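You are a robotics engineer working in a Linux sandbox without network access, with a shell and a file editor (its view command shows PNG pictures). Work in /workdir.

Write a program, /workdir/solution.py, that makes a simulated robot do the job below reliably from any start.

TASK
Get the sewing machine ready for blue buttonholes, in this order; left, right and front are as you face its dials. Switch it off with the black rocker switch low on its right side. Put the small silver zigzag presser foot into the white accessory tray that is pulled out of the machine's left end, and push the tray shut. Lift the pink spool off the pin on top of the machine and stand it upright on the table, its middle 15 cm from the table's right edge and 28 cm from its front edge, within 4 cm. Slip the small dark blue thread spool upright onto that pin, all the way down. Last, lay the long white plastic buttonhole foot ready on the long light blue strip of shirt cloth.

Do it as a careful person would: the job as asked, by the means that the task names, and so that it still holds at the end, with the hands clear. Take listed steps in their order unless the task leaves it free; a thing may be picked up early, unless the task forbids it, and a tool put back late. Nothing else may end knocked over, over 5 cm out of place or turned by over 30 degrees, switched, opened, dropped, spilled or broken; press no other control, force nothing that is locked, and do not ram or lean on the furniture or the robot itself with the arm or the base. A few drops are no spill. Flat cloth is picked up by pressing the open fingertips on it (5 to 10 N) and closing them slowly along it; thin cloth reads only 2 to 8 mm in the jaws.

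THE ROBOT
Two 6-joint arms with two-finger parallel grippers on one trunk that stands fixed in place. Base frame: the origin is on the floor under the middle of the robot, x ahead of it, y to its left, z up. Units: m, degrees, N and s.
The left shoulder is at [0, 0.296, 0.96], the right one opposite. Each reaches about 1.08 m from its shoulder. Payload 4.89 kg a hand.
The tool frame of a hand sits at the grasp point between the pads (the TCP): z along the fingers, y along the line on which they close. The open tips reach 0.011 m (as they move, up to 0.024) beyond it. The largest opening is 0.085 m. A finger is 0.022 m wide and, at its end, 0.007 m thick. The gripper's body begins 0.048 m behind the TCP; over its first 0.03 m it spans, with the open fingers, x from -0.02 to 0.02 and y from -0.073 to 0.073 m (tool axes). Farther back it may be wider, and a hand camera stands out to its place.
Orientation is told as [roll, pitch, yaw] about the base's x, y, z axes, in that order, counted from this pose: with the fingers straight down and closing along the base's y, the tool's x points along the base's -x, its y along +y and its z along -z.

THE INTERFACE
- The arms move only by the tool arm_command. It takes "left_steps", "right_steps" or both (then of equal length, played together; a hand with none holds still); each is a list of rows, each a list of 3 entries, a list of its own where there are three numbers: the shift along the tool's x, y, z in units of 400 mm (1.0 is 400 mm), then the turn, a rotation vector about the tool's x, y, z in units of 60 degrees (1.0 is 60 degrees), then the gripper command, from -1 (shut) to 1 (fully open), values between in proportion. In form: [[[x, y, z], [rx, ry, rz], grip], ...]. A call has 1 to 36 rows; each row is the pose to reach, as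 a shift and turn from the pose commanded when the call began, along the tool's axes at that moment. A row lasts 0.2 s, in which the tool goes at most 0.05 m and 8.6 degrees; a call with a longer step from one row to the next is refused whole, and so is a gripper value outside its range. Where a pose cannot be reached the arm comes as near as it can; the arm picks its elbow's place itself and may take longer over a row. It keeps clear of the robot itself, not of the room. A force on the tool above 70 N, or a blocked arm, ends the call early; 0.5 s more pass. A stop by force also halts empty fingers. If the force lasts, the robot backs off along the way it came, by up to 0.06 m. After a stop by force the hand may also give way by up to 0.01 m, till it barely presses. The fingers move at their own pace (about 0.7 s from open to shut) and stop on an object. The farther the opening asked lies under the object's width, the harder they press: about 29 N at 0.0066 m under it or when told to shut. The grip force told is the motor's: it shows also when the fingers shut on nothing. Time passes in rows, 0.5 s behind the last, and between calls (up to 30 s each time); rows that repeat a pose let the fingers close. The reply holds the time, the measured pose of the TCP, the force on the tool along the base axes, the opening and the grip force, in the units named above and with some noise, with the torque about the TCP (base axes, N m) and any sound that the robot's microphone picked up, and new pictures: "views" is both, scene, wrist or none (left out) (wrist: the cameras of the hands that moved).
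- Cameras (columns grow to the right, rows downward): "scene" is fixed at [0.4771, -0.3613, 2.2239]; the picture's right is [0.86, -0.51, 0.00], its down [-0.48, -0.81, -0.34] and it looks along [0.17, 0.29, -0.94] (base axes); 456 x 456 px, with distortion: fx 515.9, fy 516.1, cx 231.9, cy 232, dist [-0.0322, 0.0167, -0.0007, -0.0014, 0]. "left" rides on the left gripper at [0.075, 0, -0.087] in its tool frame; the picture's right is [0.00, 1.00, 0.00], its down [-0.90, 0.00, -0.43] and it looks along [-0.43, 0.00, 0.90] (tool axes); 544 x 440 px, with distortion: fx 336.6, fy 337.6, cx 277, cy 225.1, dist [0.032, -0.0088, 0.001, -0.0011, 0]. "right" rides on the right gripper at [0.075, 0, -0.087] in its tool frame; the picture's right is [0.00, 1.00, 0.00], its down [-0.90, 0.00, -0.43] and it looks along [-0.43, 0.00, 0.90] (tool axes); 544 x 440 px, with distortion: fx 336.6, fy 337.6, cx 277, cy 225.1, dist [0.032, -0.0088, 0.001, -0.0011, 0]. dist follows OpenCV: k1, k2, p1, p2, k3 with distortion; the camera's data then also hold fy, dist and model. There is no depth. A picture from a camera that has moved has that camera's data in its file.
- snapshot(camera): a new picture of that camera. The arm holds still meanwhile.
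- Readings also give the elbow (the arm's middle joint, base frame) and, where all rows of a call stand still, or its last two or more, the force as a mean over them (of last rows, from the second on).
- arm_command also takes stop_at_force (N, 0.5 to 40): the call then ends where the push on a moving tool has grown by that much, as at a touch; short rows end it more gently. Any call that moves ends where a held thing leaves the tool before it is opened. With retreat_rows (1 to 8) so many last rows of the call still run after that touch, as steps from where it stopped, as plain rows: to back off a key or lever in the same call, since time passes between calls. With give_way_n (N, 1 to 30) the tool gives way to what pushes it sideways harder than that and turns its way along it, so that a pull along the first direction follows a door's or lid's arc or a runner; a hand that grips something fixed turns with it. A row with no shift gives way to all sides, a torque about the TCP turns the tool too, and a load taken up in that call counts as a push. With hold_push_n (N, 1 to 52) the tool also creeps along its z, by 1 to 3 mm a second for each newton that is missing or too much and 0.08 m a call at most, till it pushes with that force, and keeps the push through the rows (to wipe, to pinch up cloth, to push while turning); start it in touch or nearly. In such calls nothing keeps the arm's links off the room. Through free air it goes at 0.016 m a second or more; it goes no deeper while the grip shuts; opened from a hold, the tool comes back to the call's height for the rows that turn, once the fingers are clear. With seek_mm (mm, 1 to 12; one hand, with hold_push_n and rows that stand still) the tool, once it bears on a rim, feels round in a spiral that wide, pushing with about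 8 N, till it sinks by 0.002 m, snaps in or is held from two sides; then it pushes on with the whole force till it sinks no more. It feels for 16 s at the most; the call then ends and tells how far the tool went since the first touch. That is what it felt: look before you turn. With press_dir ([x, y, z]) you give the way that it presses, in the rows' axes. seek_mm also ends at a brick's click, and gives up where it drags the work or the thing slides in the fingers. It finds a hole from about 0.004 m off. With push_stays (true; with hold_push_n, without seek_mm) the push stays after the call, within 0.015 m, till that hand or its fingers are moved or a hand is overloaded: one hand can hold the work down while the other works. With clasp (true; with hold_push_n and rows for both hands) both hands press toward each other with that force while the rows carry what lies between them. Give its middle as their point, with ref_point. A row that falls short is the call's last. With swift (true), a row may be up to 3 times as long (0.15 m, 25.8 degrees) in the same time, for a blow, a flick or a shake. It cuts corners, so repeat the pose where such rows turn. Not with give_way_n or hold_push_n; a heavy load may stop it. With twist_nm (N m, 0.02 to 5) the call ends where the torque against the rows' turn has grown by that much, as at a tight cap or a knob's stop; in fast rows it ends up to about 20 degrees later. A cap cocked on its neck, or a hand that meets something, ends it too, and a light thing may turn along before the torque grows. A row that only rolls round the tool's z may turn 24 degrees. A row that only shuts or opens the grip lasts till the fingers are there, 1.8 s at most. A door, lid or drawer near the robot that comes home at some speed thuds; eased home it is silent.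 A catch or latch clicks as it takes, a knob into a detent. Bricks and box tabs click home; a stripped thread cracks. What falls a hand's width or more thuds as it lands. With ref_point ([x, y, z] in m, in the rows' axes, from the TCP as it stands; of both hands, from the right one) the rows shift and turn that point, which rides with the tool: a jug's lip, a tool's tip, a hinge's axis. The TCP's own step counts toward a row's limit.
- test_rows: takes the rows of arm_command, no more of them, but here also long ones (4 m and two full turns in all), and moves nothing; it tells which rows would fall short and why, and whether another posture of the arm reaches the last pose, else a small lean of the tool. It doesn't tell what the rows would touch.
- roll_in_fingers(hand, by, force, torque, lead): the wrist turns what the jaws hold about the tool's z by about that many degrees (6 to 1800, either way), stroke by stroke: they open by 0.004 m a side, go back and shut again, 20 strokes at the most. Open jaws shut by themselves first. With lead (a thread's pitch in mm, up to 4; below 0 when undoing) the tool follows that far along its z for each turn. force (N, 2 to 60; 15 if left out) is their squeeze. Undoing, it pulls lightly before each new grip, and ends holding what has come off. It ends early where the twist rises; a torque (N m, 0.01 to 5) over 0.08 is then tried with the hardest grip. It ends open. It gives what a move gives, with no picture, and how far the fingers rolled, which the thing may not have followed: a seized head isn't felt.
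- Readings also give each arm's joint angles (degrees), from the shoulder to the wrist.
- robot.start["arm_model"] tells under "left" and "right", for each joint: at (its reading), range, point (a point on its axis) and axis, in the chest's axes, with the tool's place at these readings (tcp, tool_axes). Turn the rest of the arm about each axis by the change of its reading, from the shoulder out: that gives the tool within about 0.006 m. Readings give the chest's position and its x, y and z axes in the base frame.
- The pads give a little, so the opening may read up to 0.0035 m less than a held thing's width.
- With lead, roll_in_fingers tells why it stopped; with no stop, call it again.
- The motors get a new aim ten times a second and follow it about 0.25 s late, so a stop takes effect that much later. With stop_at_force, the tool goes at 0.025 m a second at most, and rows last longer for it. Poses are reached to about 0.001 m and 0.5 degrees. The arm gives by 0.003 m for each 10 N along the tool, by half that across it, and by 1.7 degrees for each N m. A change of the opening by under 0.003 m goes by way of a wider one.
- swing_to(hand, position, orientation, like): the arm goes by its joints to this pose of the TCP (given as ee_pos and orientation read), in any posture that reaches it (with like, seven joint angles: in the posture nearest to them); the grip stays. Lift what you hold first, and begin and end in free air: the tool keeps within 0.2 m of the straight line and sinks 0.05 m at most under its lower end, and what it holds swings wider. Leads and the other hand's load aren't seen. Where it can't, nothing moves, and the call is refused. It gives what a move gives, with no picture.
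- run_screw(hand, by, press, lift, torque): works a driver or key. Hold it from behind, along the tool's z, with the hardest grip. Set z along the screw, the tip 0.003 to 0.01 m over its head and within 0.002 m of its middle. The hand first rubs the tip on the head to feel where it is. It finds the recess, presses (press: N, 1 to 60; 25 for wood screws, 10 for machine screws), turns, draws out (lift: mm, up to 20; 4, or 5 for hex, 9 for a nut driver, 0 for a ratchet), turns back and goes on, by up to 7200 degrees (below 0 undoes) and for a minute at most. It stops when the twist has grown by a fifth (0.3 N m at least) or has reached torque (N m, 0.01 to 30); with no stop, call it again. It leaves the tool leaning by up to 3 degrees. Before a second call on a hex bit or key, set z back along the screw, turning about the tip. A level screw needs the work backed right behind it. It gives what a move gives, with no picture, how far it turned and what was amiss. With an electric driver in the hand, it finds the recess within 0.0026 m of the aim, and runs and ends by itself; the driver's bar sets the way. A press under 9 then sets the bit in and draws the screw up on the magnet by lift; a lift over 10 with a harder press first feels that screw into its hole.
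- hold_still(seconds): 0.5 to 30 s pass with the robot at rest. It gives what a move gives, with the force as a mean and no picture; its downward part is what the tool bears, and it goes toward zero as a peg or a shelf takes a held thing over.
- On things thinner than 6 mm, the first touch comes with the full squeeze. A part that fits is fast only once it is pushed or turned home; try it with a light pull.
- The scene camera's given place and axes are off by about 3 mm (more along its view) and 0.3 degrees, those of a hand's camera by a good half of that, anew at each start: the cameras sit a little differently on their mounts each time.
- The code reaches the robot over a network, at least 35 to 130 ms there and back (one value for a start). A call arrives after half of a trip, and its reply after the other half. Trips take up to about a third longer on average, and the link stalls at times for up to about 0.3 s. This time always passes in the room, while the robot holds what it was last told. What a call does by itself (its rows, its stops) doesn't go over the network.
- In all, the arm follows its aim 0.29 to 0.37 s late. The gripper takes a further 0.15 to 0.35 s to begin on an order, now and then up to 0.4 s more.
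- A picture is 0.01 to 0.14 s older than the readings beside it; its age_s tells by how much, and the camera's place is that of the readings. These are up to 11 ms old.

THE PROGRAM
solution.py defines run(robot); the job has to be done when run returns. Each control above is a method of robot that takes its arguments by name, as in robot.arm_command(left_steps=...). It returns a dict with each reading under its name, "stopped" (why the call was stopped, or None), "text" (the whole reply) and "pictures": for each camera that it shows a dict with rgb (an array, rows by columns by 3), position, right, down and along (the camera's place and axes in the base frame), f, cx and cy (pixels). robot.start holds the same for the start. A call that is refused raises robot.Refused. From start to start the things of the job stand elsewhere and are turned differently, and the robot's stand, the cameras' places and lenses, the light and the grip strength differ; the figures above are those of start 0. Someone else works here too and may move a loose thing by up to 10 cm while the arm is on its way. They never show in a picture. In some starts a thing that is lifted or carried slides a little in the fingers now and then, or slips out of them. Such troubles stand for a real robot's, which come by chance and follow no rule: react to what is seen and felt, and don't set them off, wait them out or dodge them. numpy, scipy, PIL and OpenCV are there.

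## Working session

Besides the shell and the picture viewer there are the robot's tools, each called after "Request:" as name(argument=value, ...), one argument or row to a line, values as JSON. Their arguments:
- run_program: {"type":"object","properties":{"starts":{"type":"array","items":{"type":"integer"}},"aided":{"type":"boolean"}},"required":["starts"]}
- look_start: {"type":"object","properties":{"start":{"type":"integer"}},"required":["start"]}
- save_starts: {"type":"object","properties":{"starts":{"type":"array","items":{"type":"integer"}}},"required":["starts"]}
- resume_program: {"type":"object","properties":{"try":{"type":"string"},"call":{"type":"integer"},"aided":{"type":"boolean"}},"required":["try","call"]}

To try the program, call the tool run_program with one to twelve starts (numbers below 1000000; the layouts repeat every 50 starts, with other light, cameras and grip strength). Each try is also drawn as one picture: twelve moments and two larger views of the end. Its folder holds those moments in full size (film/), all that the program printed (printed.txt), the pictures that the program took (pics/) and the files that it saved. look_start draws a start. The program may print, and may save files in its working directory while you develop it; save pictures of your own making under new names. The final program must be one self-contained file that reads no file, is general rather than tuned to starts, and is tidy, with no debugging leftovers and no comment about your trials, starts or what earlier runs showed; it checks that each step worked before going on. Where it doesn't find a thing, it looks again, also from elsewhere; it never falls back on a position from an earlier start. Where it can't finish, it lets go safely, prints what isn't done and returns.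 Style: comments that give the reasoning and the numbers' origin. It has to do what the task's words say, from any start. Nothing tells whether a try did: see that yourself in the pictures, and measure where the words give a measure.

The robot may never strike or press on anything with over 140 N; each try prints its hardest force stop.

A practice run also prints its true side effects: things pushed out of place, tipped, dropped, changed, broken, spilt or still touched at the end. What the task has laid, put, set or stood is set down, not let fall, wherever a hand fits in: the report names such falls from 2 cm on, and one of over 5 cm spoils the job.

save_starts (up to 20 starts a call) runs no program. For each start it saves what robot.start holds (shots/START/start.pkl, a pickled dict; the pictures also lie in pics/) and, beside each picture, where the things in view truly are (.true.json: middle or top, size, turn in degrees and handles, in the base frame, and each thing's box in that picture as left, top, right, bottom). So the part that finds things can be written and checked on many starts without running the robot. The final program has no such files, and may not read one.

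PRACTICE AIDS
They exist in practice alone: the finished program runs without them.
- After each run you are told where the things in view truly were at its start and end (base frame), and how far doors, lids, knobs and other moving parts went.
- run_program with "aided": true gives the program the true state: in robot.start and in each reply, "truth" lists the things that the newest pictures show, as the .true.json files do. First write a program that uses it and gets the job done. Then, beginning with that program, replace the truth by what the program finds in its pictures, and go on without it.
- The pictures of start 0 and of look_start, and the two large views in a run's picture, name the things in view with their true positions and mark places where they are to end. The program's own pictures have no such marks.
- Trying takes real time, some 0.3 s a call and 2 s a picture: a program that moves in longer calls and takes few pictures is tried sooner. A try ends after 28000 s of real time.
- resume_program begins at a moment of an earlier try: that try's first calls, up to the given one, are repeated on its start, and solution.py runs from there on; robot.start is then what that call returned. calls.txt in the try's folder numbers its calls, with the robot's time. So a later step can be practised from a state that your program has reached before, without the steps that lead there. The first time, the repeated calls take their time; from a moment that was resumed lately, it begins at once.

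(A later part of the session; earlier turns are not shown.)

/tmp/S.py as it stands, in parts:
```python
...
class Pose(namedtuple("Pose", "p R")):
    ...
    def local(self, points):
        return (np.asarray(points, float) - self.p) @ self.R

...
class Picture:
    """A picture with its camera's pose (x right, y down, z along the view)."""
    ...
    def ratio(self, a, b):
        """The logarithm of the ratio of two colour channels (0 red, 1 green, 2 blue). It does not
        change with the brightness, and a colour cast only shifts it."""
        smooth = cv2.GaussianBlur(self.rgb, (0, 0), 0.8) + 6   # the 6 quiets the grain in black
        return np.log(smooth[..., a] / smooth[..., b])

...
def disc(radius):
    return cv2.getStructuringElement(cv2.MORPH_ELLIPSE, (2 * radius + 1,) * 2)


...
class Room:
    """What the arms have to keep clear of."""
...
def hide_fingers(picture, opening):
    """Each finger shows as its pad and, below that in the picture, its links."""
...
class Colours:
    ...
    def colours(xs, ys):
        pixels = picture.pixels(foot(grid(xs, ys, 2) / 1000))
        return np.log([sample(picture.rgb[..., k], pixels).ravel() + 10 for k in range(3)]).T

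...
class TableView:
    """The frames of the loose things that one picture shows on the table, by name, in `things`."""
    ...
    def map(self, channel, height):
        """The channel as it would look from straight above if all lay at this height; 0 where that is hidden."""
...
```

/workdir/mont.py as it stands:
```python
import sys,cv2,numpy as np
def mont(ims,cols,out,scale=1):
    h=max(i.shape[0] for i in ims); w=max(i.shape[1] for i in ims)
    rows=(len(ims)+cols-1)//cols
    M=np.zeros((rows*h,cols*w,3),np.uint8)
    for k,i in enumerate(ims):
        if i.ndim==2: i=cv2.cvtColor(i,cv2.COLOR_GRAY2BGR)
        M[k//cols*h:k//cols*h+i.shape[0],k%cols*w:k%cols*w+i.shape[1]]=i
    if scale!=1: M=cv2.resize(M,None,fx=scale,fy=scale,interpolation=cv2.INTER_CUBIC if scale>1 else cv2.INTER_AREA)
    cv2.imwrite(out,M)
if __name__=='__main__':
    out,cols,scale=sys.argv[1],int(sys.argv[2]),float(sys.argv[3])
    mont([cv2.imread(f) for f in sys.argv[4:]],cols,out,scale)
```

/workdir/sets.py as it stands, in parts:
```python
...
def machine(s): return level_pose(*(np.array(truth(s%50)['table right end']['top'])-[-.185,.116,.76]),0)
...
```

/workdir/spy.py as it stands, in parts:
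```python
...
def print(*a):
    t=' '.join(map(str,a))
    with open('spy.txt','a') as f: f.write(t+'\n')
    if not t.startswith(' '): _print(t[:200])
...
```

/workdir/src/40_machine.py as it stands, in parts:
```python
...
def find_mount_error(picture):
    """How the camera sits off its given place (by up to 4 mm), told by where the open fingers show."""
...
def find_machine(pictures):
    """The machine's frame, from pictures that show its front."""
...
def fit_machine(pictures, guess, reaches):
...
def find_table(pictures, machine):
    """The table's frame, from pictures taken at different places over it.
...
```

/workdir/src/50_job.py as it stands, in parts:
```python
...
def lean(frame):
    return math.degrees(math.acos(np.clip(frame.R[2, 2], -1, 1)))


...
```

View /workdir/v/a.png

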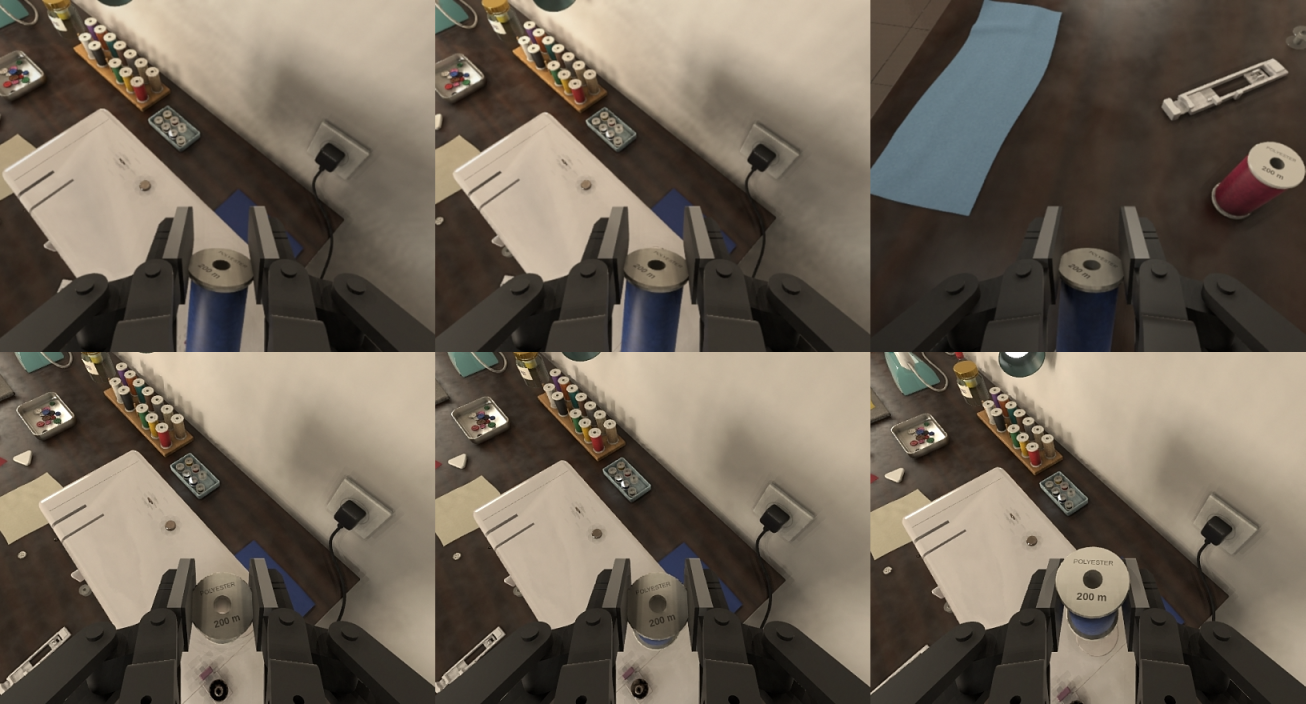

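View /workdir/v/b.png

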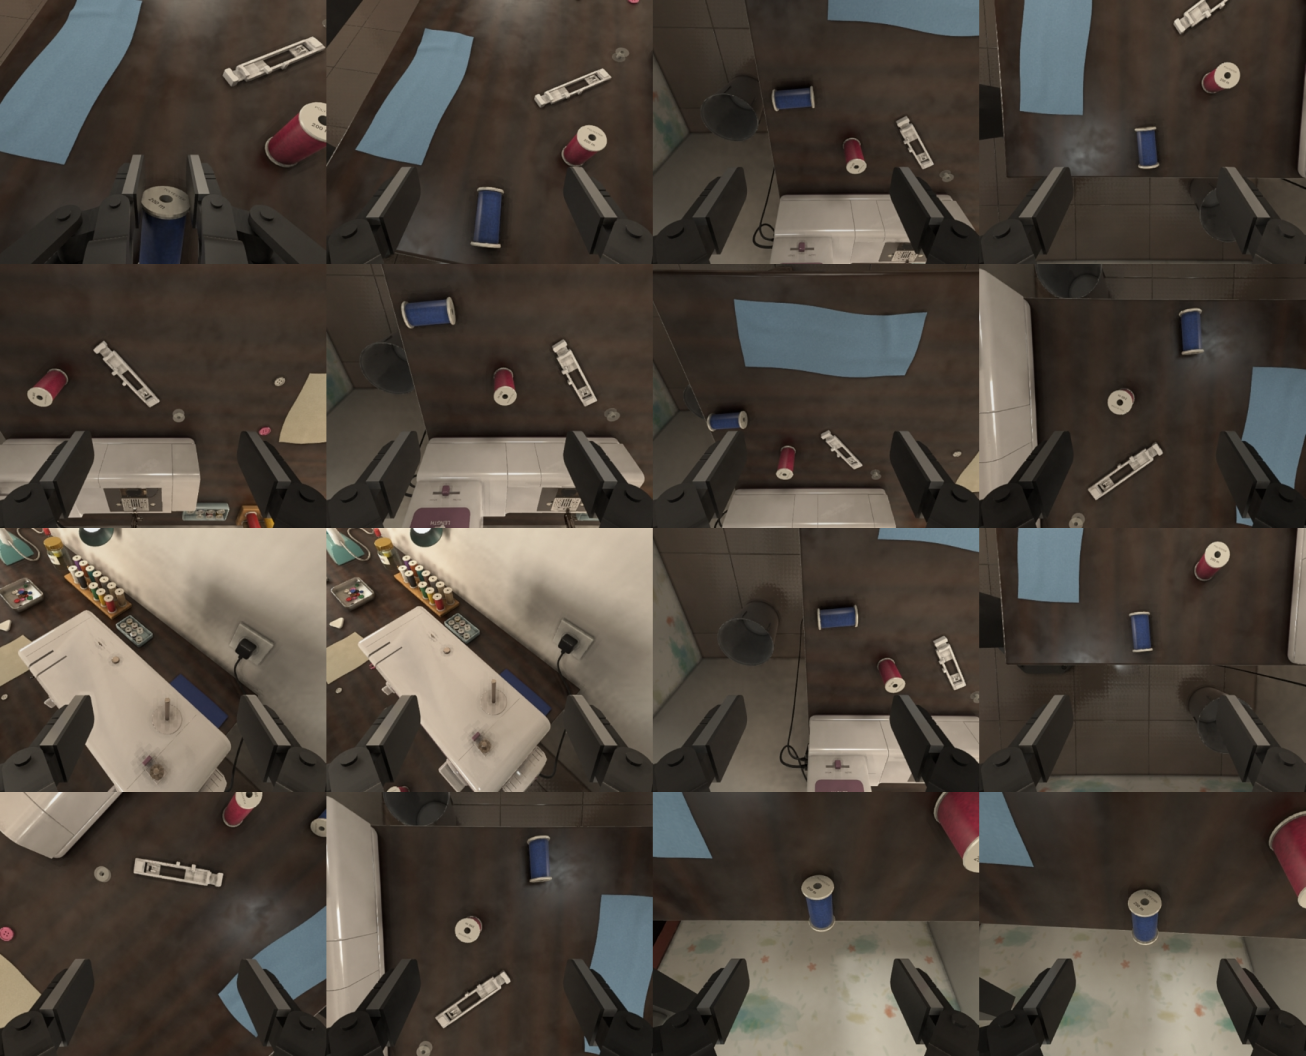

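```bash
cd /workdir && cat src/45_things.py; cat mk.sh; cat e_none.py; cat e192.py
```

```text
# ---------------------------------------------------------------------------------------------
# Seeing the loose things on the table
# ---------------------------------------------------------------------------------------------
# A foot's frame lies on the table under its middle, with x along it toward its toes. Its parts are
# rectangles (x from, x to, y from, y to) in millimetres, measured on rectified pictures of it.

ZIGZAG, BUTTONHOLE, CLOTH = "zigzag foot", "buttonhole foot", "cloth"
BODY = {ZIGZAG: [(-15.5, 15.5, -8, 8)],
        BUTTONHOLE: [(-53.5, 53.5, 7, 10.4), (-53.5, 53.5, -10.4, -7),    # the rails
                     (-53.5, -21, -7, 7), (17, 53.5, -7, 7),              # between them, beside the window
                     (-72, -53.5, -8, 8),                                 # the button guide
                     (-31, -25, -14.5, -10), (-9, -4, -14.5, -10)]}       # two tabs on one rail
CLOTH_SIZE = vec(0.24, 0.09)
MARGIN = 6   # mm of bare ground round a foot that count in the search for it
ZIGZAG_SIDES = np.vstack([edge((-0.0145, s * 0.008, 0.002), (0.0145, s * 0.008, 0.002), (0, -s, 0), 20) for s in (-1, 1)])
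ZIGZAG_ENDS = np.vstack([edge((s * 0.0155, -0.007, 0.002), (s * 0.0155, 0.007, 0.002), (-s, 0, 0), 10) for s in (-1, 1)])
ZIGZAG_EDGES = np.vstack([ZIGZAG_SIDES, ZIGZAG_ENDS])


def foot_balls(foot, name):
    """Balls in the foot's corners and along its sides."""
    points = [(x, y, 3) for x0, x1, y0, y1 in BODY[name] for y in {min(y0 + 3, y1 - 3), max(y0 + 3, y1 - 3)}
              for x in np.linspace(x0 + 3, x1 - 3, math.ceil((x1 - x0) / 7))]
    return np.c_[foot(np.array(points) / 1000), np.full(len(points), 0.004)]


def thing_balls(name, frame):
    return foot_balls(frame, name) if name in BODY else spool_balls(frame)


def stencil(body):
    """A mask with one pixel a millimetre, indexed by x and y, with the thing's middle at its centre."""
    half = math.ceil(np.abs(body).max() + MARGIN) + 2
    x, y = np.ogrid[-half:half + 1, -half:half + 1]
    return np.clip(sum(np.clip(np.minimum(x - x0, x1 - x) + 0.5, 0, 1) * np.clip(np.minimum(y - y0, y1 - y) + 0.5, 0, 1)
                       for x0, x1, y0, y1 in body), 0, 1).astype(np.float32)


def matches(feature, mask, margin, yaws, count):
    """Where a map is high under a mask and low in a margin round it: the best (x, y, yaw), in map
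    pixels and degrees."""
    border = cv2.dilate(mask, disc(margin)) - mask
    kernel = mask / mask.sum() - border / border.sum()
    centre = (len(mask) // 2,) * 2
    scores = np.array([cv2.filter2D(feature, -1, cv2.warpAffine(kernel, cv2.getRotationMatrix2D(centre, yaw, 1), mask.shape),
                                    borderType=cv2.BORDER_CONSTANT) for yaw in yaws])
    best, found = scores.max(axis=0), []
    for _ in range(count):
        x, y = np.unravel_index(best.argmax(), best.shape)
        found.append((x, y, yaws[scores[:, x, y].argmax()]))
        cv2.circle(best, (int(y), int(x)), 3 * margin, -1, -1)
    return found


def toe_evidence(picture, foot):
    """How clearly the ground shows through the zigzag foot's needle slot (4.5 mm from its middle) and
    through the slit between its toes, if these lie toward the frame's x."""
    def colours(xs, ys):
        pixels = picture.pixels(foot(grid(xs, ys, 2) / 1000))
        return np.log([sample(picture.rgb[..., k], pixels).ravel() + 10 for k in range(3)]).T

    def steel(xs, ys):
        return np.linalg.norm(colours(xs, ys) - ground, axis=1).mean()

    ground = np.median(colours(range(-14, 15, 2), (-12, 12)), axis=0)
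    along, across = np.arange(7, 15, 0.5), np.arange(-2.5, 2.6, 0.5)
    return (max(steel([x - 3, x + 3], across) - steel([x], across) for x in (3.5, 4.5, 5.5))
            + max(steel(along, [y - 2.5, y + 2.5]) - steel(along, [y]) for y in (-0.7, 0, 0.7)))


class TableView:
    """The frames of the loose things that one picture shows on the table, by name, in `things`."""

    def __init__(self, picture, room, names):
        self.picture, self.room = picture, room
        self.colours = Colours(picture, room.machine)
        # Maps have one pixel a millimetre. They cover 0.6 by 0.65 m of the table, round where the camera looks.
        middle = room.table.local(picture.on_plane(picture.centre, TABLE_Z * UP))
        self.corner = room.table @ level_pose(*np.clip(middle[:2] - 0.35, 0, [0.15, 0.6]), TABLE_Z, 0)
        self.points = self.corner(grid(np.arange(600) / 1000, np.arange(650) / 1000))
        self.blank = np.zeros(self.points.shape[:2], np.uint8)   # 1 on what is already accounted for
        self.projections = {}
        self.things = {name: spool for name, spool in self.find_upright_spools().items() if name in names}
        for name, find in ((PINK, lambda: self.find_lying_spool(PINK)), (BLUE, lambda: self.find_lying_spool(BLUE)),
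                           (CLOTH, self.find_cloth), (BUTTONHOLE, self.find_buttonhole_foot), (ZIGZAG, self.find_zigzag_foot)):
            frame = find() if name in names and name not in self.things else None
            if frame is not None:
                self.things[name] = frame

    def map(self, channel, height):
        """The channel as it would look from straight above if all lay at this height; 0 where that is hidden."""
        picture = self.picture
        if height not in self.projections:
            points = self.points + height * UP
            in_sight = np.uint8(self.room.in_sight(picture.camera.p, points[2::5, 2::5]))
            self.projections[height] = np.float32(picture.pixels(points)), cv2.resize(in_sight, self.blank.shape[::-1])
        pixels, in_sight = self.projections[height]
        shown = cv2.remap(picture.free, pixels, None, cv2.INTER_NEAREST) & in_sight & ~self.blank
        fine = picture.focal[0] * 0.001 / (picture.camera.p[2] - TABLE_Z)
        smooth = cv2.GaussianBlur(np.float32(channel), (0, 0), 0.45 * max(fine, 1))
        return cv2.remap(smooth, pixels, None, cv2.INTER_LINEAR) * shown

    def frame(self, x, y, yaw):
        return self.corner @ level_pose(x / 1000, y / 1000, 0, yaw)

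    def mean(self, feature, frame, part):
        """The mean of a map over a rectangle of a thing's frame."""
        x0, x1, y0, y1 = part
        points = frame(grid(np.arange(x0, x1 + 0.1), np.arange(y0, y1 + 0.1)) / 1000)
        return nearest(feature, self.corner.local(points)[..., 1::-1] * 1000).mean()

    def covered(self, frame, body):
        x, y, _ = np.moveaxis(1000 * frame.local(self.points), -1, 0)
        return np.any([(x0 <= x) & (x <= x1) & (y0 <= y) & (y <= y1) for x0, x1, y0, y1 in body], axis=0)

    def search(self, feature, mask, yaws, count):
        """The frames where a map best matches a mask: first roughly, at half the size, then to the degree."""
        def halved(image, first=0):
            return cv2.GaussianBlur(image, (0, 0), 0.8)[first::2, first::2]

        half = len(mask) // 2 + 4
        for x, y, yaw in matches(halved(feature), halved(mask, half % 2), MARGIN // 2, yaws, count):
            patch = cv2.getRectSubPix(feature, (2 * half + 1,) * 2, (2.0 * y, 2.0 * x))
            dx, dy, yaw = matches(patch, mask, MARGIN, np.arange(yaw - 10, yaw + 10.1), 1)[0]
            yield self.frame(2 * x + dx - half, 2 * y + dy - half, yaw)

    def find_upright_spools(self):
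        """A white disc with a dark hole at the spool's height, and thread of one colour below it."""
        picture = self.picture
        white = self.map(self.colours.white, SPOOL_HEIGHT)
        radius = np.hypot(*np.ogrid[-22:23, -22:23]) / 1000
        spools = {}
        for x, y, _ in matches(white, np.float32((radius > HOLE_RADIUS) & (radius < SPOOL_RADIUS)), 5, [0], 4):
            spool = fit_flange(picture, self.frame(x, y, 0), [0.003, 0.003, 1e-5])
            if spool is not None:
                spools.setdefault(spool_name(picture, spool), spool)
                picture.hide(spool([rim(SPOOL_RADIUS + 0.002, z, range(0, 360, 30))[:, 0] for z in (0, SPOOL_HEIGHT)]))
        return spools

    def find_lying_spool(self, name):
        """A patch of the thread's colour and size, 50 by 27 mm, that the spool's outline fits."""
        thread = cv2.morphologyEx(np.uint8(self.map(self.colours.thread[name], SPOOL_RADIUS) > 0.5), cv2.MORPH_OPEN, disc(4))
        count, labels = cv2.connectedComponents(thread)
        for label in range(1, count):
            centre, size, angle = cv2.minAreaRect(np.float32(np.argwhere(labels == label)))
            if 40 < max(size) < 75 and 18 < min(size) < 45:
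                spool = fit_lying_spool(self.picture, lying(self.frame(*centre, angle + 90 * (size[0] < size[1]))), name)
                if spool is not None:
                    return spool
        return None

    def find_cloth(self):
        """The box round the light blue, if it has the strip's size. The strip's sides wave by 1 cm."""
        cloth = cv2.morphologyEx(np.uint8(self.map(self.colours.cloth, 0.002) > 0.5), cv2.MORPH_OPEN, disc(4))
        _, labels, stats, _ = cv2.connectedComponentsWithStats(cloth)
        pieces = np.flatnonzero(stats[:, cv2.CC_STAT_AREA] > 2000)[1:]   # the foot may cut it in two
        if not len(pieces):
            return None
        centre, size, angle = cv2.minAreaRect(np.float32(np.argwhere(np.isin(labels, pieces))))
        if np.abs(vec(max(size), min(size)) / 1000 - CLOTH_SIZE).max() > 0.03:
            return None
        cloth = self.frame(*centre, angle + 90 * (size[0] < size[1]))
        around = cloth(grid(np.linspace(-0.13, 0.13, 14), np.linspace(-0.055, 0.055, 6)))
        return cloth if self.picture.shows(around).mean() > 0.95 else None   # else there may be more of it

    def find_buttonhole_foot(self):
        white, light = self.map(self.colours.white, 0.004), self.map(self.colours.light, 0.004)
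        for foot in self.search(white, stencil(BODY[BUTTONHOLE]), np.arange(0, 360, 6), 3):
            solid = min(self.mean(white, foot, part) for part in
                        ((-70, -55, -6, 6), (-50, -24, -8, 8), (20, 51, -8, 8), (-18, 14, 8, 9), (-18, 14, -9, -8)))
            # The lamp's glare on the wood can pass for white, but it is dimmer than the foot.
            bright = white * (light > 0.7 * self.mean(light, foot, (-50, -24, -8, 8)))
            beside = max(self.mean(bright, foot, part) for part in ((-50, 50, 15, 18), (0, 50, -18, -15), (-14, 10, -2, 2)))
            if solid > 0.55 and beside < 0.4:
                self.blank = cv2.dilate(np.uint8(self.covered(foot, BODY[BUTTONHOLE])), disc(3))
                return foot
        return None

    def find_zigzag_foot(self):
        """The steel mirrors the room, so it has no colour of its own. It shows as a busy patch on the
        smooth wood or cloth, and its straight sides tell it from the bobbin and the buttons."""
        picture = self.picture
        smooth = cv2.GaussianBlur(np.log(picture.grey + 20), (0, 0), 1.0)
        slopes = np.gradient(smooth)[::-1]
        # The wood's grain slopes by 0.01 a pixel, the foot's edges by 0.04 to 0.2.
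        white = self.map(self.colours.white, 0.002)
        busy = np.maximum(self.map(np.clip(np.hypot(*slopes) / 0.02 - 1, 0, 1), 0.002), white)
        busy = cv2.morphologyEx(busy, cv2.MORPH_CLOSE, disc(4))
        blur = 3000 * (picture.camera.p[2] - TABLE_Z) / picture.focal[0]   # an edge is busy for 3 pixels to each side

        def across_and_along(foot):
            at, along, normal = directions(picture.pixels(foot(ZIGZAG_EDGES)))
            slope = np.stack([sample(s, at) for s in slopes], axis=1)
            return np.abs(np.sum(slope * normal, axis=1)), np.abs(np.sum(slope * along, axis=1))

        def sharpness(foot):
            across, along = across_and_along(foot)
            return np.mean(np.sqrt(across) - np.sqrt(along))

        feet = []
        for foot in self.search(busy, stencil(BODY[ZIGZAG] + blur * vec(-1, 1, -1, 1)), np.arange(0, 180, 10), 10):
            x, y = 17.5 + blur, 10 + blur
            ends, sides = [(-x - 6, -x, -12, 12), (x, x + 6, -12, 12)], [(-13, 13, y, y + 3), (-13, 13, -y - 3, -y)]
            beside = sorted(self.mean(busy, foot, part) for part in ends + sides)
            # It may have a neighbour on one side, but what goes on white past an end is the buttonhole foot.
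            if (self.mean(busy, foot, (-15, 15, -7, 7)) < 0.6 or beside[2] > 0.4
                    or max(self.mean(white, foot, part) for part in ends) > 0.15
                    or not picture.shows(foot(1.3 * ZIGZAG_EDGES[:, 0])).all()):
                continue
            for step in (1, 0.5):
                foot = max((foot @ level_pose(step * dx / 1000, step * dy / 1000, 0, step * yaw) for dx, dy, yaw in
                            itertools.product(range(-2, 3), range(-1, 2), range(-6, 7, 3))), key=sharpness)
            across, along = across_and_along(foot)
            sharp = (across > 0.02) & (across > 2 * along)
            doubt = 0.12 * (max(self.mean(white, foot, part) for part in sides) > 0.15)   # it may be that foot's end
            if sharp[-len(ZIGZAG_ENDS):].mean() > 0.2:   # the shadow along the machine has sides, but no ends
                feet.append((sharp.mean() - doubt, foot))
        # The foot shows an edge along 0.7 to 0.95 of this outline, other things along 0.6 at most.
        share, foot = max(feet, key=lambda option: option[0], default=(0, None))
        if share < 0.65:
            return None
        return max((foot, foot @ level_pose(0, 0, 0, 180)), key=lambda frame: toe_evidence(picture, frame))


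# usage: mk.sh exp.py [start]  -> solution.py for practice
cat src/[0-9]*.py > solution.py
python3 - "$2" >> solution.py <<'P'
import pickle,sys
if sys.argv[1]:
    s=pickle.load(open(f'/workdir/shots/{sys.argv[1]}/start.pkl','rb'))
    print('\nSTART0=',repr({k:s[k] for k in('arm_model','chest position')}))
P
cat spy.py $1 >> solution.py


def resumed(robot,P,tray_out,on_table):
    pics={c:robot.snapshot(camera=c)["pictures"][c] for c in ("left","right")}; robot=Spy(robot); robot.start["pictures"]=pics; job=Job(robot); room=job.room
    room.machine=level_pose(*P,0,0); room.table=room.machine.shifted(vec(-.515,-.074,0)); room.tray_out=tray_out; job.on_table=set(on_table)
    return job
def run(robot):
    job=resumed(robot,(.87,-.076),.1,(ZIGZAG,BUTTONHOLE,BLUE,CLOTH))
    job.place(CLOTH,level_pose(.432,.065,TABLE_Z,90)); job.place(BLUE,level_pose(.565,-.049,TABLE_Z,0)); job.place(BUTTONHOLE,level_pose(.611,.082,TABLE_Z,-14))
    job.seen[ZIGZAG]=level_pose(.74,.124,TABLE_Z,0)
    job.attempt(job.stow_zigzag_foot); job.left.park()
```

```bash
cd /workdir && cat src/00_head.py src/25_room.py; cat spy.py; sed -n 195,250p runs/057_start204/calls.txt | cut -c1-200
```

```text
"""Get the sewing machine ready for blue buttonholes.

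Lengths are in metres and angles in degrees. Sizes of the machine and of its parts were measured
on them; where anything stands is found anew in the pictures.
"""
import itertools
import math
from collections import namedtuple

import cv2
import numpy as np
from scipy.ndimage import gaussian_filter1d, grey_closing, map_coordinates
from scipy.optimize import least_squares
from scipy.spatial.transform import Rotation


class Trouble(Exception):
    """A step cannot be carried out or did not work."""


class Unreachable(Trouble):
    """No free way leads there; nothing has moved."""


class Blocked(Trouble):
    """The fingertips have come down on something beside what they were to take, such as a bobbin."""

    def __init__(self, name, balls):
        super().__init__(f"the fingertips met something beside the {name}")
        self.balls = balls


class Slipped(Trouble):
    """What a hand held has left it."""

    def __init__(self, name, place):
        super().__init__(f"the {name} slipped out of the fingers")
        self.name, self.place = name, place


# ---------------------------------------------------------------------------------------------
# Geometry
# ---------------------------------------------------------------------------------------------

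UP = np.array([0.0, 0.0, 1.0])
FINGERS_DOWN = np.diag([-1.0, 1.0, -1.0])   # the tool's axes at orientation [0, 0, 0]


def vec(*values):
    return np.array(values, float)


def unit(v):
    return v / np.linalg.norm(v, axis=-1, keepdims=True)


def heading(azimuth):
    """The level unit vector at this angle from the base's x."""
    return vec(math.cos(math.radians(azimuth)), math.sin(math.radians(azimuth)), 0)


def azimuth_of(v):
    return math.degrees(math.atan2(v[1], v[0]))


def turn(axis, angle):
    """The rotation matrix about the axis 'x', 'y' or 'z'."""
    c, s = math.cos(math.radians(angle)), math.sin(math.radians(angle))
    return np.array({"x": [[1, 0, 0], [0, c, -s], [0, s, c]],
                     "y": [[c, 0, s], [0, 1, 0], [-s, 0, c]],
                     "z": [[c, -s, 0], [s, c, 0], [0, 0, 1]]}[axis], float)


def spin(rotation_vector):
    return Rotation.from_rotvec(rotation_vector, degrees=True).as_matrix()


def rotation_vector(matrix):
    return Rotation.from_matrix(matrix).as_rotvec(degrees=True)


def tool_axes(tilt, azimuth, roll=0):
    """Fingers lifted by `tilt` from straight down toward `azimuth`. They close along a level
    line, with the camera below them at roll 0 and above them at roll 180."""
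    return turn("z", azimuth) @ turn("y", -tilt) @ FINGERS_DOWN @ turn("z", roll)


class Pose(namedtuple("Pose", "p R")):
    """A frame: its origin, and its axes as the columns of R."""

    def __call__(self, local):
        return np.asarray(local, float) @ self.R.T + self.p

    def local(self, points):
        return (np.asarray(points, float) - self.p) @ self.R

    def shifted(self, shift):
        return Pose(self.p + shift, self.R)

    def raised(self, height):
        return self.shifted(height * UP)

    def backed(self, distance):
        return self.shifted(-distance * self.R[:, 2])

    def __matmul__(self, inner):
        return Pose(self(inner.p), self.R @ inner.R)

    def inverse(self):
        return Pose(-self.p @ self.R, self.R.T)

    @property
    def yaw(self):
        return azimuth_of(self.R[:, 0])


def level_pose(x, y, z, yaw):
    return Pose(vec(x, y, z), turn("z", yaw))


def grid(xs, ys, z=0.0):
    """Points at one height, indexed by x and y."""
    return np.stack(np.broadcast_arrays(np.asarray(xs, float)[:, None], np.asarray(ys, float), z), axis=-1)


def putting(tool_point, place, axes):
    """The tool pose with these axes that brings a point riding with the tool to `place`."""
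    return Pose(place - axes @ tool_point, axes)


# ---------------------------------------------------------------------------------------------
# The workplace
# ---------------------------------------------------------------------------------------------
# The machine's frame has its origin on the floor under the spool pin, x toward the machine's back
# and y to its left. The table's frame lies on the floor under its front right corner, with the
# same directions. So z is the height above the floor in both.

TABLE_Z = 0.76
PIN_SEAT_Z, PIN_TIP_Z, PIN_RADIUS = 1.054, 1.114, 0.0025
SWITCH_OFF = vec(-0.046, -0.0765, 0.8115)   # the middle of the rocker's lower half, marked O
TRAY_TRAVEL = 0.1
TRAY_TOP_Z, BIN_FLOOR_Z = 0.845, 0.782
TRAY_SHUT_Y = 0.285                         # the tray's end face
BIN_X, BIN_Y = (-0.062, -0.02), (0.241, 0.335)   # pulled out

TOP_X, TOP_Y = (-0.085, 0.03), (-0.072, 0.222)   # the machine's flat top, round the pin

SPOOL_RADIUS, SPOOL_HEIGHT = 0.015, 0.054
SPOOL_MIDDLE = SPOOL_HEIGHT / 2 * UP
FLANGE, HOLE_RADIUS = 0.002, 0.0039

MACHINE_BOXES = np.array([
    [*TOP_X, *TOP_Y, 0.915, 1.052],                     # head
    [-0.085, 0.03, -0.072, 0.205, TABLE_Z, 0.915],      # pillar, needle and presser bar
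    [-0.105, -0.08, -0.055, 0.16, 0.855, 1.035],        # dials
    [-0.089, -0.08, 0.16, 0.215, 0.93, 0.99],           # keys
    [-0.097, 0.03, -0.072, 0.222, TABLE_Z, 0.845],      # bed
    [-0.097, 0.025, 0.2, 0.29, TABLE_Z, 0.78],          # base plate
    [-0.063, 0.023, 0.2, 0.236, TABLE_Z, TRAY_TOP_Z],   # free arm
    [-0.065, 0.02, -0.1, -0.07, 0.955, 1.04],           # hand wheel
    [-0.052, -0.036, -0.04, -0.015, 1.05, 1.075],       # bobbin winder
    [-0.012, 0.008, 0.09, 0.15, 1.05, 1.068],           # thread guides
    [-0.012, 0.06, -0.16, -0.07, 0.4, 0.826],           # leads
    [0.28, 1.0, -2.0, 2.0, 0.0, 3.0],                   # back wall
    [-2.0, 1.0, -2.0, -0.78, 0.0, 3.0],                 # side wall
    [0.03, 0.3, 0.29, 1.5, 1.3, 1.4],                   # shelf
    [0.15, 0.3, 0.42, 0.62, 0.9, 1.3],                  # lamp
    [0.11, 0.3, 0.24, 1.5, TABLE_Z, 0.9],               # thread rack and jars
    [-0.25, 0.3, 0.58, 1.5, TABLE_Z, 0.8],              # other sewing things
])
TRAY_BOXES = np.array([                                 # pulled out
    [-0.092, -0.0625, 0.221, 0.385, TABLE_Z, TRAY_TOP_Z],   # front cover
    [-0.092, 0.018, 0.335, 0.389, TABLE_Z, TRAY_TOP_Z],     # end cap with its grip
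    [-0.02, -0.016, 0.236, 0.34, TABLE_Z, 0.806],           # the bin's back wall
])
TABLE_BOX = np.array([[-0.56, 0.28, -0.08, 1.6, 0.65, TABLE_Z]])
ROBOT_BOXES = np.array([[-0.15, 0.17, -0.56, 0.56, 0.0, 0.8], [-0.15, 0.02, -0.05, 0.05, 0.8, 2.0]])   # plate, mast
BASE = level_pose(0, 0, 0, 0)


class Room:
    """What the arms have to keep clear of."""

    def __init__(self):
        self.machine = None   # the frames, once they are found
        self.table = None
        self.tray_out = TRAY_TRAVEL
        self.pin_radius = SPOOL_RADIUS   # with what is on it
        self.things = {}      # balls (x, y, z, radius) round the loose things, by name

    def boxes(self, ignore=()):
        tray = TRAY_BOXES + (self.tray_out - TRAY_TRAVEL) * vec(0, 0, 1, 1, 0, 0)
        pin = np.r_[self.pin_radius * vec(-1, 1, -1, 1), PIN_SEAT_Z, PIN_TIP_Z]
        return np.vstack([MACHINE_BOXES] + [box for name, box in (("tray", tray), ("pin", pin)) if name not in ignore])

    def gap(self, pads, rest, ignore=()):
        """The least gap between the balls and the room. The pads may come down to the table."""
        if self.machine is None:
            return 1.0
        balls = np.vstack([pads, rest])
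        gaps = [box_gaps(balls, self.boxes(ignore), self.machine).min(), box_gaps(rest, TABLE_BOX, self.machine).min(initial=1)]
        gaps += [ball_gaps(balls, thing).min() for name, thing in self.things.items() if name not in ignore]
        return min(gaps)

    def in_sight(self, eye, points):
        """Which of the points the machine does not hide from `eye`."""
        eye = self.machine.local(eye)
        rays = self.machine.local(points) - eye
        rays[rays == 0] = 1e-9
        clear = np.ones(points.shape[:-1], bool)
        for box in self.boxes():
            low, high = (box[0::2] - eye) / rays, (box[1::2] - eye) / rays
            clear &= np.minimum(low, high).max(axis=-1).clip(min=0) > np.maximum(low, high).min(axis=-1).clip(max=1)
        return clear


# ---- development only ----
import pickle,sys,time,traceback
LOG=[]
_print=print
def print(*a):
    t=' '.join(map(str,a))
    with open('spy.txt','a') as f: f.write(t+'\n')
    if not t.startswith(' '): _print(t[:200])
def _where():
    return '/'.join(f.name for f in traceback.extract_stack() if hasattr(Job,f.name) and f.name not in('attempt','__init__','note','use'))
class Spy:
    def __init__(s,robot):
        s.r=robot; s.start={**globals().get('START0',{}),**robot.start}; s.Refused=robot.Refused; s.T={}; s.take(robot.start); s.n=0; s.last={}; s.job=None
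    def take(s,r):
        th=r.get('truth')
        if isinstance(th,dict): th=th['things']
        s.now=th
        for t in th or []:
            n=t['name']
            if n=='thread spool':
                s.T['spools']=[u for u in th if u['name']==n]; continue
            if n=='accessory tray' and 'top' in t: n='trayfloor'
            s.T[n]=t
    def arm_command(s,**k):
        r=s.r.arm_command(**k); s.n+=1; h='left' if 'left_steps' in k else 'right'
        extra=[l for l in r['text'].split('\n') if not l.startswith(('left_','right_','time_s','chest'))]
        st=(r['stopped'] or ''); st='TOUCH' if 'as much as was asked' in st else st[:110]
        print(' ',s.n,r['time_s'],h[0],len(k[h+'_steps']),*[f'{a[:4]}={b}' for a,b in k.items() if 'steps' not in a and 'dir' not in a],r[h+'_ee_pos'],r[h+'_orientation'],'F',r[h+'_contact_force'],'w',r[h+'_opening'],st,*[l for l in extra if 'heard' in l or 'seek' in l or 'felt' in l or 'short' in l],_where().split('/')[-1])
        s.watch(r)
        s.last[h]={k:v for k,v in r.items() if k.startswith(h)}
        return r
    def watch(s,r):
        th=r.get('truth') or []
        if isinstance(th,dict): th=th['things']
        old=s.__dict__.setdefault('old',{})
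        for n in ('zigzag presser foot','white buttonhole foot','shirt placket strip','thread spool'):
            now=[(t['centre'],t.get('tilt')) for t in th if t['name']==n and abs(t['centre'][2]-.799)>.001]
            for c,tl in now:
                far=min(np.linalg.norm(np.array(c)-r[h+'_ee_pos']) for h in('left','right') if h+'_ee_pos' in r)
                if n in old and old[n] and len(old[n])>=len(now) and min(np.linalg.norm(np.array(c)-o[0]) for o in old[n])>.004 and far>.05: print('   ! MOVED',n,old[n],'->',c,tl)
            if len(now)>=len(old.get(n,[])): old[n]=now
    def test_rows(s,**k):
        r=s.r.test_rows(**k); s.n+=1
        if 'every row' not in r['text']: print(' ',s.n,'TEST',r['text'][:250])
        return r
    def snapshot(s,camera):
        r=s.r.snapshot(camera=camera); s.n+=1; s.take(r); j=s.job; tag=_where() or s.tag
        LOG.append(dict(n=s.n,camera=camera,tag=tag,truth=s.now,last=s.last.get(camera,{k:v for k,v in s.start.items() if k.startswith(camera)}),
             machine=j and j.room.machine and tuple(j.room.machine),table=j and j.room.table and tuple(j.room.table),tray_out=j and j.room.tray_out,on_table=j and set(j.on_table)))
        pickle.dump(LOG,open('log.pkl','wb'))
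        print(' ',s.n,'snapshot',camera,tag)
        return r
    tag=''
def _r(v):
    if isinstance(v,Pose): return f'P{v.p.round(4).tolist()} yaw {v.yaw:.1f} lean {np.degrees(v.R[:2,2]).round(1).tolist()}'
    if isinstance(v,np.ndarray): return str(v.round(4).tolist())
    if isinstance(v,(tuple,list)): return '('+', '.join(_r(x) for x in v)+')'
    if isinstance(v,dict): return '{'+', '.join(f'{k}: {_r(x)}' for k,x in v.items())+'}'
    return str(v)
def _trace(name):
    f=globals()[name]
    def g(*a,**k):
        t=time.process_time(); v=f(*a,**k); print('   =',name,_r(v),f'{time.process_time()-t:.1f}s'); return v
    globals()[name]=g
for _n in('find_mount_error','fit_machine','find_table','find_rocker','find_tray','bin_change','fit_held_spool','label_contrast'): _trace(_n)
NAMES={ZIGZAG:'zigzag presser foot',BUTTONHOLE:'white buttonhole foot',CLOTH:'shirt placket strip'}
ORACLE=set()
_note=Job.note
def note(self,picture):
    t0=time.process_time(); things=_note(self,picture); spy=self.left.robot; out=[]
    for name in self.on_table:
        ts=[t for t in spy.now or [] if t['name']==NAMES.get(name,'thread spool') and t['centre'][2]<.9]
        f=things.get(name)
        if name in ORACLE and ts and picture.shows(np.array(ts[0]['centre'])):
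            things[name]=level_pose(*ts[0]['centre'][:2],TABLE_Z,ts[0]['yaw']-90); self.place(name,things[name])
        if f is None: out.append(f'{name[:4]} -'+('?' if ts else '')); continue
        if not ts: out.append(f'{name[:4]} {f.p[:2].round(4)} {f.yaw:.0f}'+' LYING'*(lean(f)>45)); continue
        mid=f(SPOOL_MIDDLE) if name in THREAD_RADIUS else f.p
        t=min(ts,key=lambda t:distance(np.array(t['centre']),f.p))
        out.append(f"{name[:4]} {f.p[:2].round(3)} err {((mid-t['centre'])[:2]*1000).round(1)}"+(f" LYING {azimuth_of(f.R[:,2]):.0f} (tilt {t['tilt']})" if lean(f)>45 else f" tilt {t['tilt']}" if t.get('tilt') else '')+(f" {(f.yaw-t['yaw']+180)%180-90:.0f}" if name in BODY else ''))
    print('   = note',' | '.join(sorted(out)),f'{time.process_time()-t0:.1f}s')
    return things
Job.note=note
_init=Job.__init__
def init(self,robot): _init(self,robot); robot.job=self
Job.__init__=init
_run=run
def run(robot): _run(Spy(robot))
195 355.6 s arm_command
196 357.0 s arm_command
197 357.1 s snapshot
198 358.4 s arm_command
199 358.5 s snapshot
200 359.9 s arm_command
201 363.1 s arm_command
202 365.5 s arm_command
203 365.6 s snapshot
204 367.0 s arm_command
205 367.1 s snapshot
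206 368.4 s arm_command
207 369.9 s arm_command
208 371.1 s arm_command
209 372.7 s arm_command
210 374.5 s arm_command
211 376.1 s arm_command
212 376.3 s snapshot
213 377.3 s test_rows
214 381.5 s arm_command
215 381.6 s snapshot
216 382.7 s test_rows
217 386.8 s arm_command
218 386.9 s snapshot
219 388.0 s test_rows
220 392.1 s arm_command
221 392.2 s snapshot
222 393.2 s test_rows
223 395.4 s arm_command
224 395.5 s snapshot
225 396.5 s test_rows
226 398.7 s arm_command
227 398.8 s snapshot
228 399.8 s test_rows
229 402.4 s arm_command
230 402.6 s snapshot
231 403.8 s test_rows
232 409.6 s arm_command
233 412.0 s arm_command
234 412.1 s snapshot
235 413.1 s test_rows
236 415.3 s arm_command
237 415.4 s snapshot
238 416.3 s test_rows
239 419.5 s arm_command
240 419.6 s snapshot
241 420.8 s test_rows
242 426.0 s arm_command
243 426.1 s snapshot
244 427.1 s test_rows
245 429.7 s arm_command
246 429.8 s snapshot
247 430.9 s test_rows
248 436.3 s arm_command
249 438.1 s arm_command
250 438.9 s test_rows
```

```bash
cd /workdir && cat src/42_parts.py | sed -n 1,59p; sed -n 60,137p src/40_machine.py; ls runs/057_start204; cat runs/057_start204/*.txt | grep -v "s arm_command\|s snapshot\|s test_rows" | cut -c1-300 | head -60
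```

```text
# ---------------------------------------------------------------------------------------------
# Seeing the rocker and the tray
# ---------------------------------------------------------------------------------------------

def find_rocker(picture, machine):
    """The place of the rocker's O and whether the machine is on, from a slanted view; or None."""
    step = 0.00025
    backs, ups = np.arange(-0.016, 0.016, step), np.arange(-0.016, 0.028, step)
    points = machine(SWITCH_OFF + grid(backs, ups)[..., [0, 2, 1]])
    face = np.float32(sample(picture.shade, picture.pixels(points)))
    # The rocker is the black patch on the white wall, and the marks are the bright islands in it.
    black = face < (face.min() + np.percentile(face, 80)) / 2
    rocker = np.zeros(face.shape, np.uint8)
    cv2.fillConvexPoly(rocker, cv2.convexHull(cv2.findNonZero(np.uint8(black))), 1)
    marks = (face - np.median(face[black])) * cv2.erode(rocker, disc(4))
    _, _, stats, centres = cv2.connectedComponentsWithStats(np.uint8(marks > 0.5 * marks.max()))
    largest = 1 + np.argsort(stats[1:, cv2.CC_STAT_AREA])[-2:]
    if len(largest) < 2:
        return None
    (o_up, o_back), (i_up, i_back) = sorted(step * centres[largest], key=lambda centre: centre[0])
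    if not 0.009 < i_up - o_up < 0.016:   # the marks are 12.5 mm apart
        return None
    # Seen from the front, the half that stands out of the wall seems to lie farther back.
    return machine(SWITCH_OFF + vec(backs[0] + o_back, 0, ups[0] + o_up)), o_back > i_back


# The upper edges of the tray's end cap that show against the table, with the tray shut.
TRAY_END_EDGE = edge((-0.08, TRAY_SHUT_Y, 0.843), (0.01, TRAY_SHUT_Y, 0.843), (0, -1, 0), 19)
TRAY_BACK_EDGE = edge((0.019, 0.247, 0.843), (0.019, 0.278, 0.843), (-1, 0, 0), 10)


def find_tray(picture, machine):
    """How far the tray's end lies back (x) and out (y) of its shut place, seen from above; or None."""
    def outline(values):
        return picture.pixels(machine(np.vstack([TRAY_END_EDGE, TRAY_BACK_EDGE]) + [*values, 0]))

    def evidence(side, values):
        samples = picture.pixels(machine(side + [*values, 0]))
        return np.median(step_across(picture.shade, samples, 2) * nearest(picture.free, samples[:, 0]))

    out = max(np.arange(-0.01, TRAY_TRAVEL + 0.015, 0.0005), key=lambda y: evidence(TRAY_END_EDGE, (0, y)))
    # The machine's turn is known to about a degree, which makes 6 mm out here.
    back = max(np.arange(-0.008, 0.0081, 0.0005), key=lambda x: evidence(TRAY_BACK_EDGE, (x, out)))
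    fit = fit_outline([(picture.shade, 1.0, outline)], [back, out], [0.002, 0.002], [5, 3], 1.5)
    return fit.values if fit.support > 0.5 else None


def bin_change(before, after, machine):
    """The area of the tray's bin (m2) that looks different in two pictures from one place."""
    step = 0.0005
    points = machine(grid(np.arange(*BIN_X, step), np.arange(*BIN_Y, step), BIN_FLOOR_Z + 0.01))
    a, b = (np.float32(np.log(sample(p.grey, p.pixels(points)) + 8)) for p in (before, after))
    # A shift of a pixel is no change: compare with the range of the neighbourhood.
    b -= np.median(b - a)
    change = np.maximum(b - cv2.dilate(a, disc(2)), cv2.erode(a, disc(2)) - b)
    changed = cv2.morphologyEx(np.uint8(change > 0.15), cv2.MORPH_CLOSE, disc(4))
    return cv2.morphologyEx(changed, cv2.MORPH_OPEN, disc(4)).sum() * step ** 2


        for picture, purple in zip(pictures, purples):
            found = nearest(purple, picture.pixels(points)).mean(axis=2)
            score = score + found[:, 0] - found[:, 1]
        if score.max() > best[0]:
            best = (score.max(), level_pose(*places[score.argmax()], yaw))
    return fit_machine(pictures, best[1], [8, 5, 3, 2]) if best[0] > 0.25 else None


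def fit_machine(pictures, guess, reaches):
    def frame(values):
        return level_pose(values[0], values[1], 0, values[2])

    views = []
    for picture in pictures:
        shown = PANEL_EDGES[picture.shows(guess(PANEL_EDGES[:, 0]))]
        if len(shown):
            views.append((picture.shade, 0.8, lambda values, p=picture, e=shown: p.pixels(frame(values)(e))))
    fit = fit_outline(views, [*guess.p[:2], guess.yaw], [0.01, 0.01, 5], reaches)
    return frame(fit.values) if fit.support > 0.6 else None


class Colours:
    """Masks of the things' colours. They are judged against the table's wood in the same picture,
    which takes out the camera's brightness and colour cast."""

    def __init__(self, picture, machine):
        pixels = picture.pixels(machine(grid(np.arange(-0.5, -0.1, 0.01), np.arange(-0.06, 0.9, 0.01), TABLE_Z)))
        pixels = pixels[nearest(picture.free, pixels) > 0]
        if len(pixels) < 10:   # the bare front of the table is out of view
            pixels = np.argwhere(picture.free)[::50, ::-1]
        # The wood is the darker part of what shows there.
        greys = sample(picture.grey, pixels)
        pixels = pixels[greys <= 1.5 * np.percentile(greys, 20)]
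        blue, red = picture.ratio(2, 0), picture.ratio(0, 1)
        self.light = picture.grey / np.median(sample(picture.grey, pixels))
        bluer, redder = blue - np.median(sample(blue, pixels)), red - np.median(sample(red, pixels))
        # Against the wood, the cloth reads 0.5 to 0.65 bluer and white plastic under 0.35; white
        # that is clipped reads as no colour at all.
        self.cloth = (bluer > 0.4) & (blue > 0.04) & (self.light > 1.7)
        self.white = (self.light > 2.0) & ~self.cloth & (redder < 0.25)
        self.thread = {PINK: redder > 0.3, BLUE: bluer > 0.85}   # they read about 0.6 and 1.1


def find_table(pictures, machine):
    """The table's frame, from pictures taken at different places over it.

    An edge is a straight step in brightness that falls on the same line at the table's height in
    two pictures; the floor's joints and shadows lie deeper and do not."""
    bare = [picture.free & ~cv2.dilate(np.uint8(Colours(picture, machine).cloth), np.ones((9, 9))) for picture in pictures]

    def strongest(axis, offsets, spans):
        best = (0.0, None)
        for yaw in np.arange(-4, 4.1, 0.5):
            frame = machine @ level_pose(0, 0, TABLE_Z, yaw)
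            points = frame(offsets[:, None, None] * np.eye(3)[axis] + spans[:, None] * np.eye(3)[1 - axis])
            steps = []
            for picture, usable in zip(pictures, bare):
                pixels = picture.pixels(points)
                shade = np.ma.array(sample(picture.shade, pixels), mask=nearest(usable, pixels) == 0)
                step = shade[4:] - shade[:-4]
                # The median passes over whatever lies along a part of the line; 18 cm of it must show.
                steps.append(np.abs(np.ma.median(step, axis=1).filled(0)) * (step.count(axis=1) >= 18))
            second = np.sort(steps, axis=0)[-2]
            if second.max() > best[0]:
                best = (second.max(), frame.R[:, axis], frame(offsets[second.argmax() + 2] * np.eye(3)[axis]))
        return best

    # The machine stands at the table's back and near its right end. The robot's own plate is about
    # as high as the table, so the search begins 4 cm ahead of that.
    nearest_x = max(-0.7, ROBOT_BOXES[0, 1] + 0.04 - machine.p[0])
    front = strongest(0, np.arange(nearest_x, -0.25, 0.001), np.arange(-0.05, 0.5, 0.01))
    right = strongest(1, np.arange(-0.3, 0.0, 0.001), np.arange(-0.45, -0.1, 0.01))
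    if min(front[0], right[0]) < 0.3:
        return None
    x, y = np.linalg.solve([front[1][:2], right[1][:2]], [front[1] @ front[2], right[1] @ right[2]])
    return level_pose(x, y, 0, azimuth_of(front[1]))


calls.txt
film
film.png
pics
printed.txt
solution.py
Trouble: the zigzag foot slipped out of the fingers.
Trouble: the zigzag foot slipped out of the fingers.
Trouble: the fingers missed the zigzag foot.
Trouble: the blue spool is not to be made out in the fingers.
All steps are done.
```

```bash
cd /workdir && cat > u.py <<'E'
import json,cv2,glob,numpy as np,importlib.util,sys,os
def load(path=None):
    if path is None:
        os.system('cat /workdir/src/[0-9]*.py > /tmp/cur.py'); path='/tmp/cur.py'
    sp=importlib.util.spec_from_file_location('S',path); S=importlib.util.module_from_spec(sp); sp.loader.exec_module(S); return S
def data(f):
    d=json.load(open(f[:-4]+'.json')); d['rgb']=cv2.imread(f)[...,::-1]; return d
_M={}
def mount(S,d,side='right'):
    if (d,side) not in _M:
        _M[d,side]=None
        for f in sorted(glob.glob(f'{d}/pics/*_{side}.png'))[1:4]:
            m=S.find_mount_error(S.Picture(data(f)))
            if m is not None: _M[d,side]=m; break
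    return _M[d,side]
def pic(S,f,opening=None):
    d=os.path.dirname(os.path.dirname(f)); side='left' if 'left' in os.path.basename(f) else 'right'
    p=S.Picture(data(f),mount(S,d,side)); S.hide_fingers(p,S.WIDEST if opening is None else opening); return p
def room(S,d):
    fs=[f for f in sorted(glob.glob(f'{d}/pics/*.png')) if not os.path.basename(f).startswith('000')]
    r=S.Room(); r.machine=S.find_machine([pic(S,f) for f in fs[:2]])
    r.machine=S.fit_machine([pic(S,fs[2])],r.machine,[8,5,3,2]) or r.machine
    r.table=S.find_table([pic(S,f) for f in fs[3:5]],r.machine); r.tray_out=0
    return r
E
cat > t46.py <<'E'
from u import *
S=load(); d='runs/057_start204'; r=room(S,d); print(r.machine.p,r.table.p,r.table.yaw)
ims=[]
for n in (251,254,257,264,267,287,301,304,334):
    p=pic(S,f'{d}/pics/{n}_right.png'); v=S.TableView(p,r,{S.BLUE,S.PINK})
    thread = cv2.morphologyEx(np.uint8(v.map(v.colours.thread[S.BLUE], S.SPOOL_RADIUS) > 0.5), cv2.MORPH_OPEN, S.disc(4))
    c,l=cv2.connectedComponents(thread)
    rects=[cv2.minAreaRect(np.float32(np.argwhere(l==k))) for k in range(1,c)]
    print(n,{k:(r.table.local(f(S.SPOOL_MIDDLE)).round(3),round(S.lean(f))) for k,f in v.things.items()},[(np.round(a),np.round(b)) for a,b,_ in rects], v.corner.p.round(3))
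    b=p.ratio(2,0); 
    ims.append(np.hstack([p.rgb[...,::-1].astype(np.uint8),cv2.cvtColor(np.uint8(v.colours.thread[S.BLUE]*255),8)]))
from mont import mont
mont(ims,3,'v/a.png',0.45)
E
python t46.py
```

```text
[ 0.81934946 -0.02543645  0.        ] [ 0.30311165 -0.09872409  0.        ] 0.08776164591958888
251 {'pink spool': (array([0.301, 0.138, 0.787]), 0)} [(array([210.,  51.]), array([17., 43.]))] [ 0.303 -0.099  0.76 ]
254 {'pink spool': (array([0.301, 0.137, 0.787]), 0)} [(array([211.,  45.]), array([16., 45.]))] [ 0.303 -0.099  0.76 ]
257 {'pink spool': (array([0.3  , 0.137, 0.787]), 0)} [(array([209.,  45.]), array([16., 45.]))] [ 0.303 -0.099  0.76 ]
264 {'pink spool': (array([0.301, 0.137, 0.787]), 0)} [(array([210.,  42.]), array([17., 46.]))] [ 0.303 -0.099  0.76 ]
267 {'pink spool': (array([0.301, 0.137, 0.787]), 0)} [(array([213.,  38.]), array([17., 43.]))] [ 0.303 -0.099  0.76 ]
287 {'blue spool': (array([0.21 , 0.046, 0.775]), 90)} [(array([209.,  44.]), array([19., 44.]))] [ 0.303 -0.099  0.76 ]
301 {'pink spool': (array([0.3  , 0.137, 0.787]), 0)} [(array([211.,  48.]), array([17., 44.]))] [ 0.303 -0.099  0.76 ]
304 {'pink spool': (array([0.3  , 0.138, 0.787]), 0)} [(array([209.,  48.]), array([16., 46.]))] [ 0.303 -0.099  0.76 ]
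334 {'blue spool': (array([0.208, 0.046, 0.775]), 90)} [(array([209.,  44.]), array([19., 44.]))] [ 0.303 -0.099  0.76 ]
```

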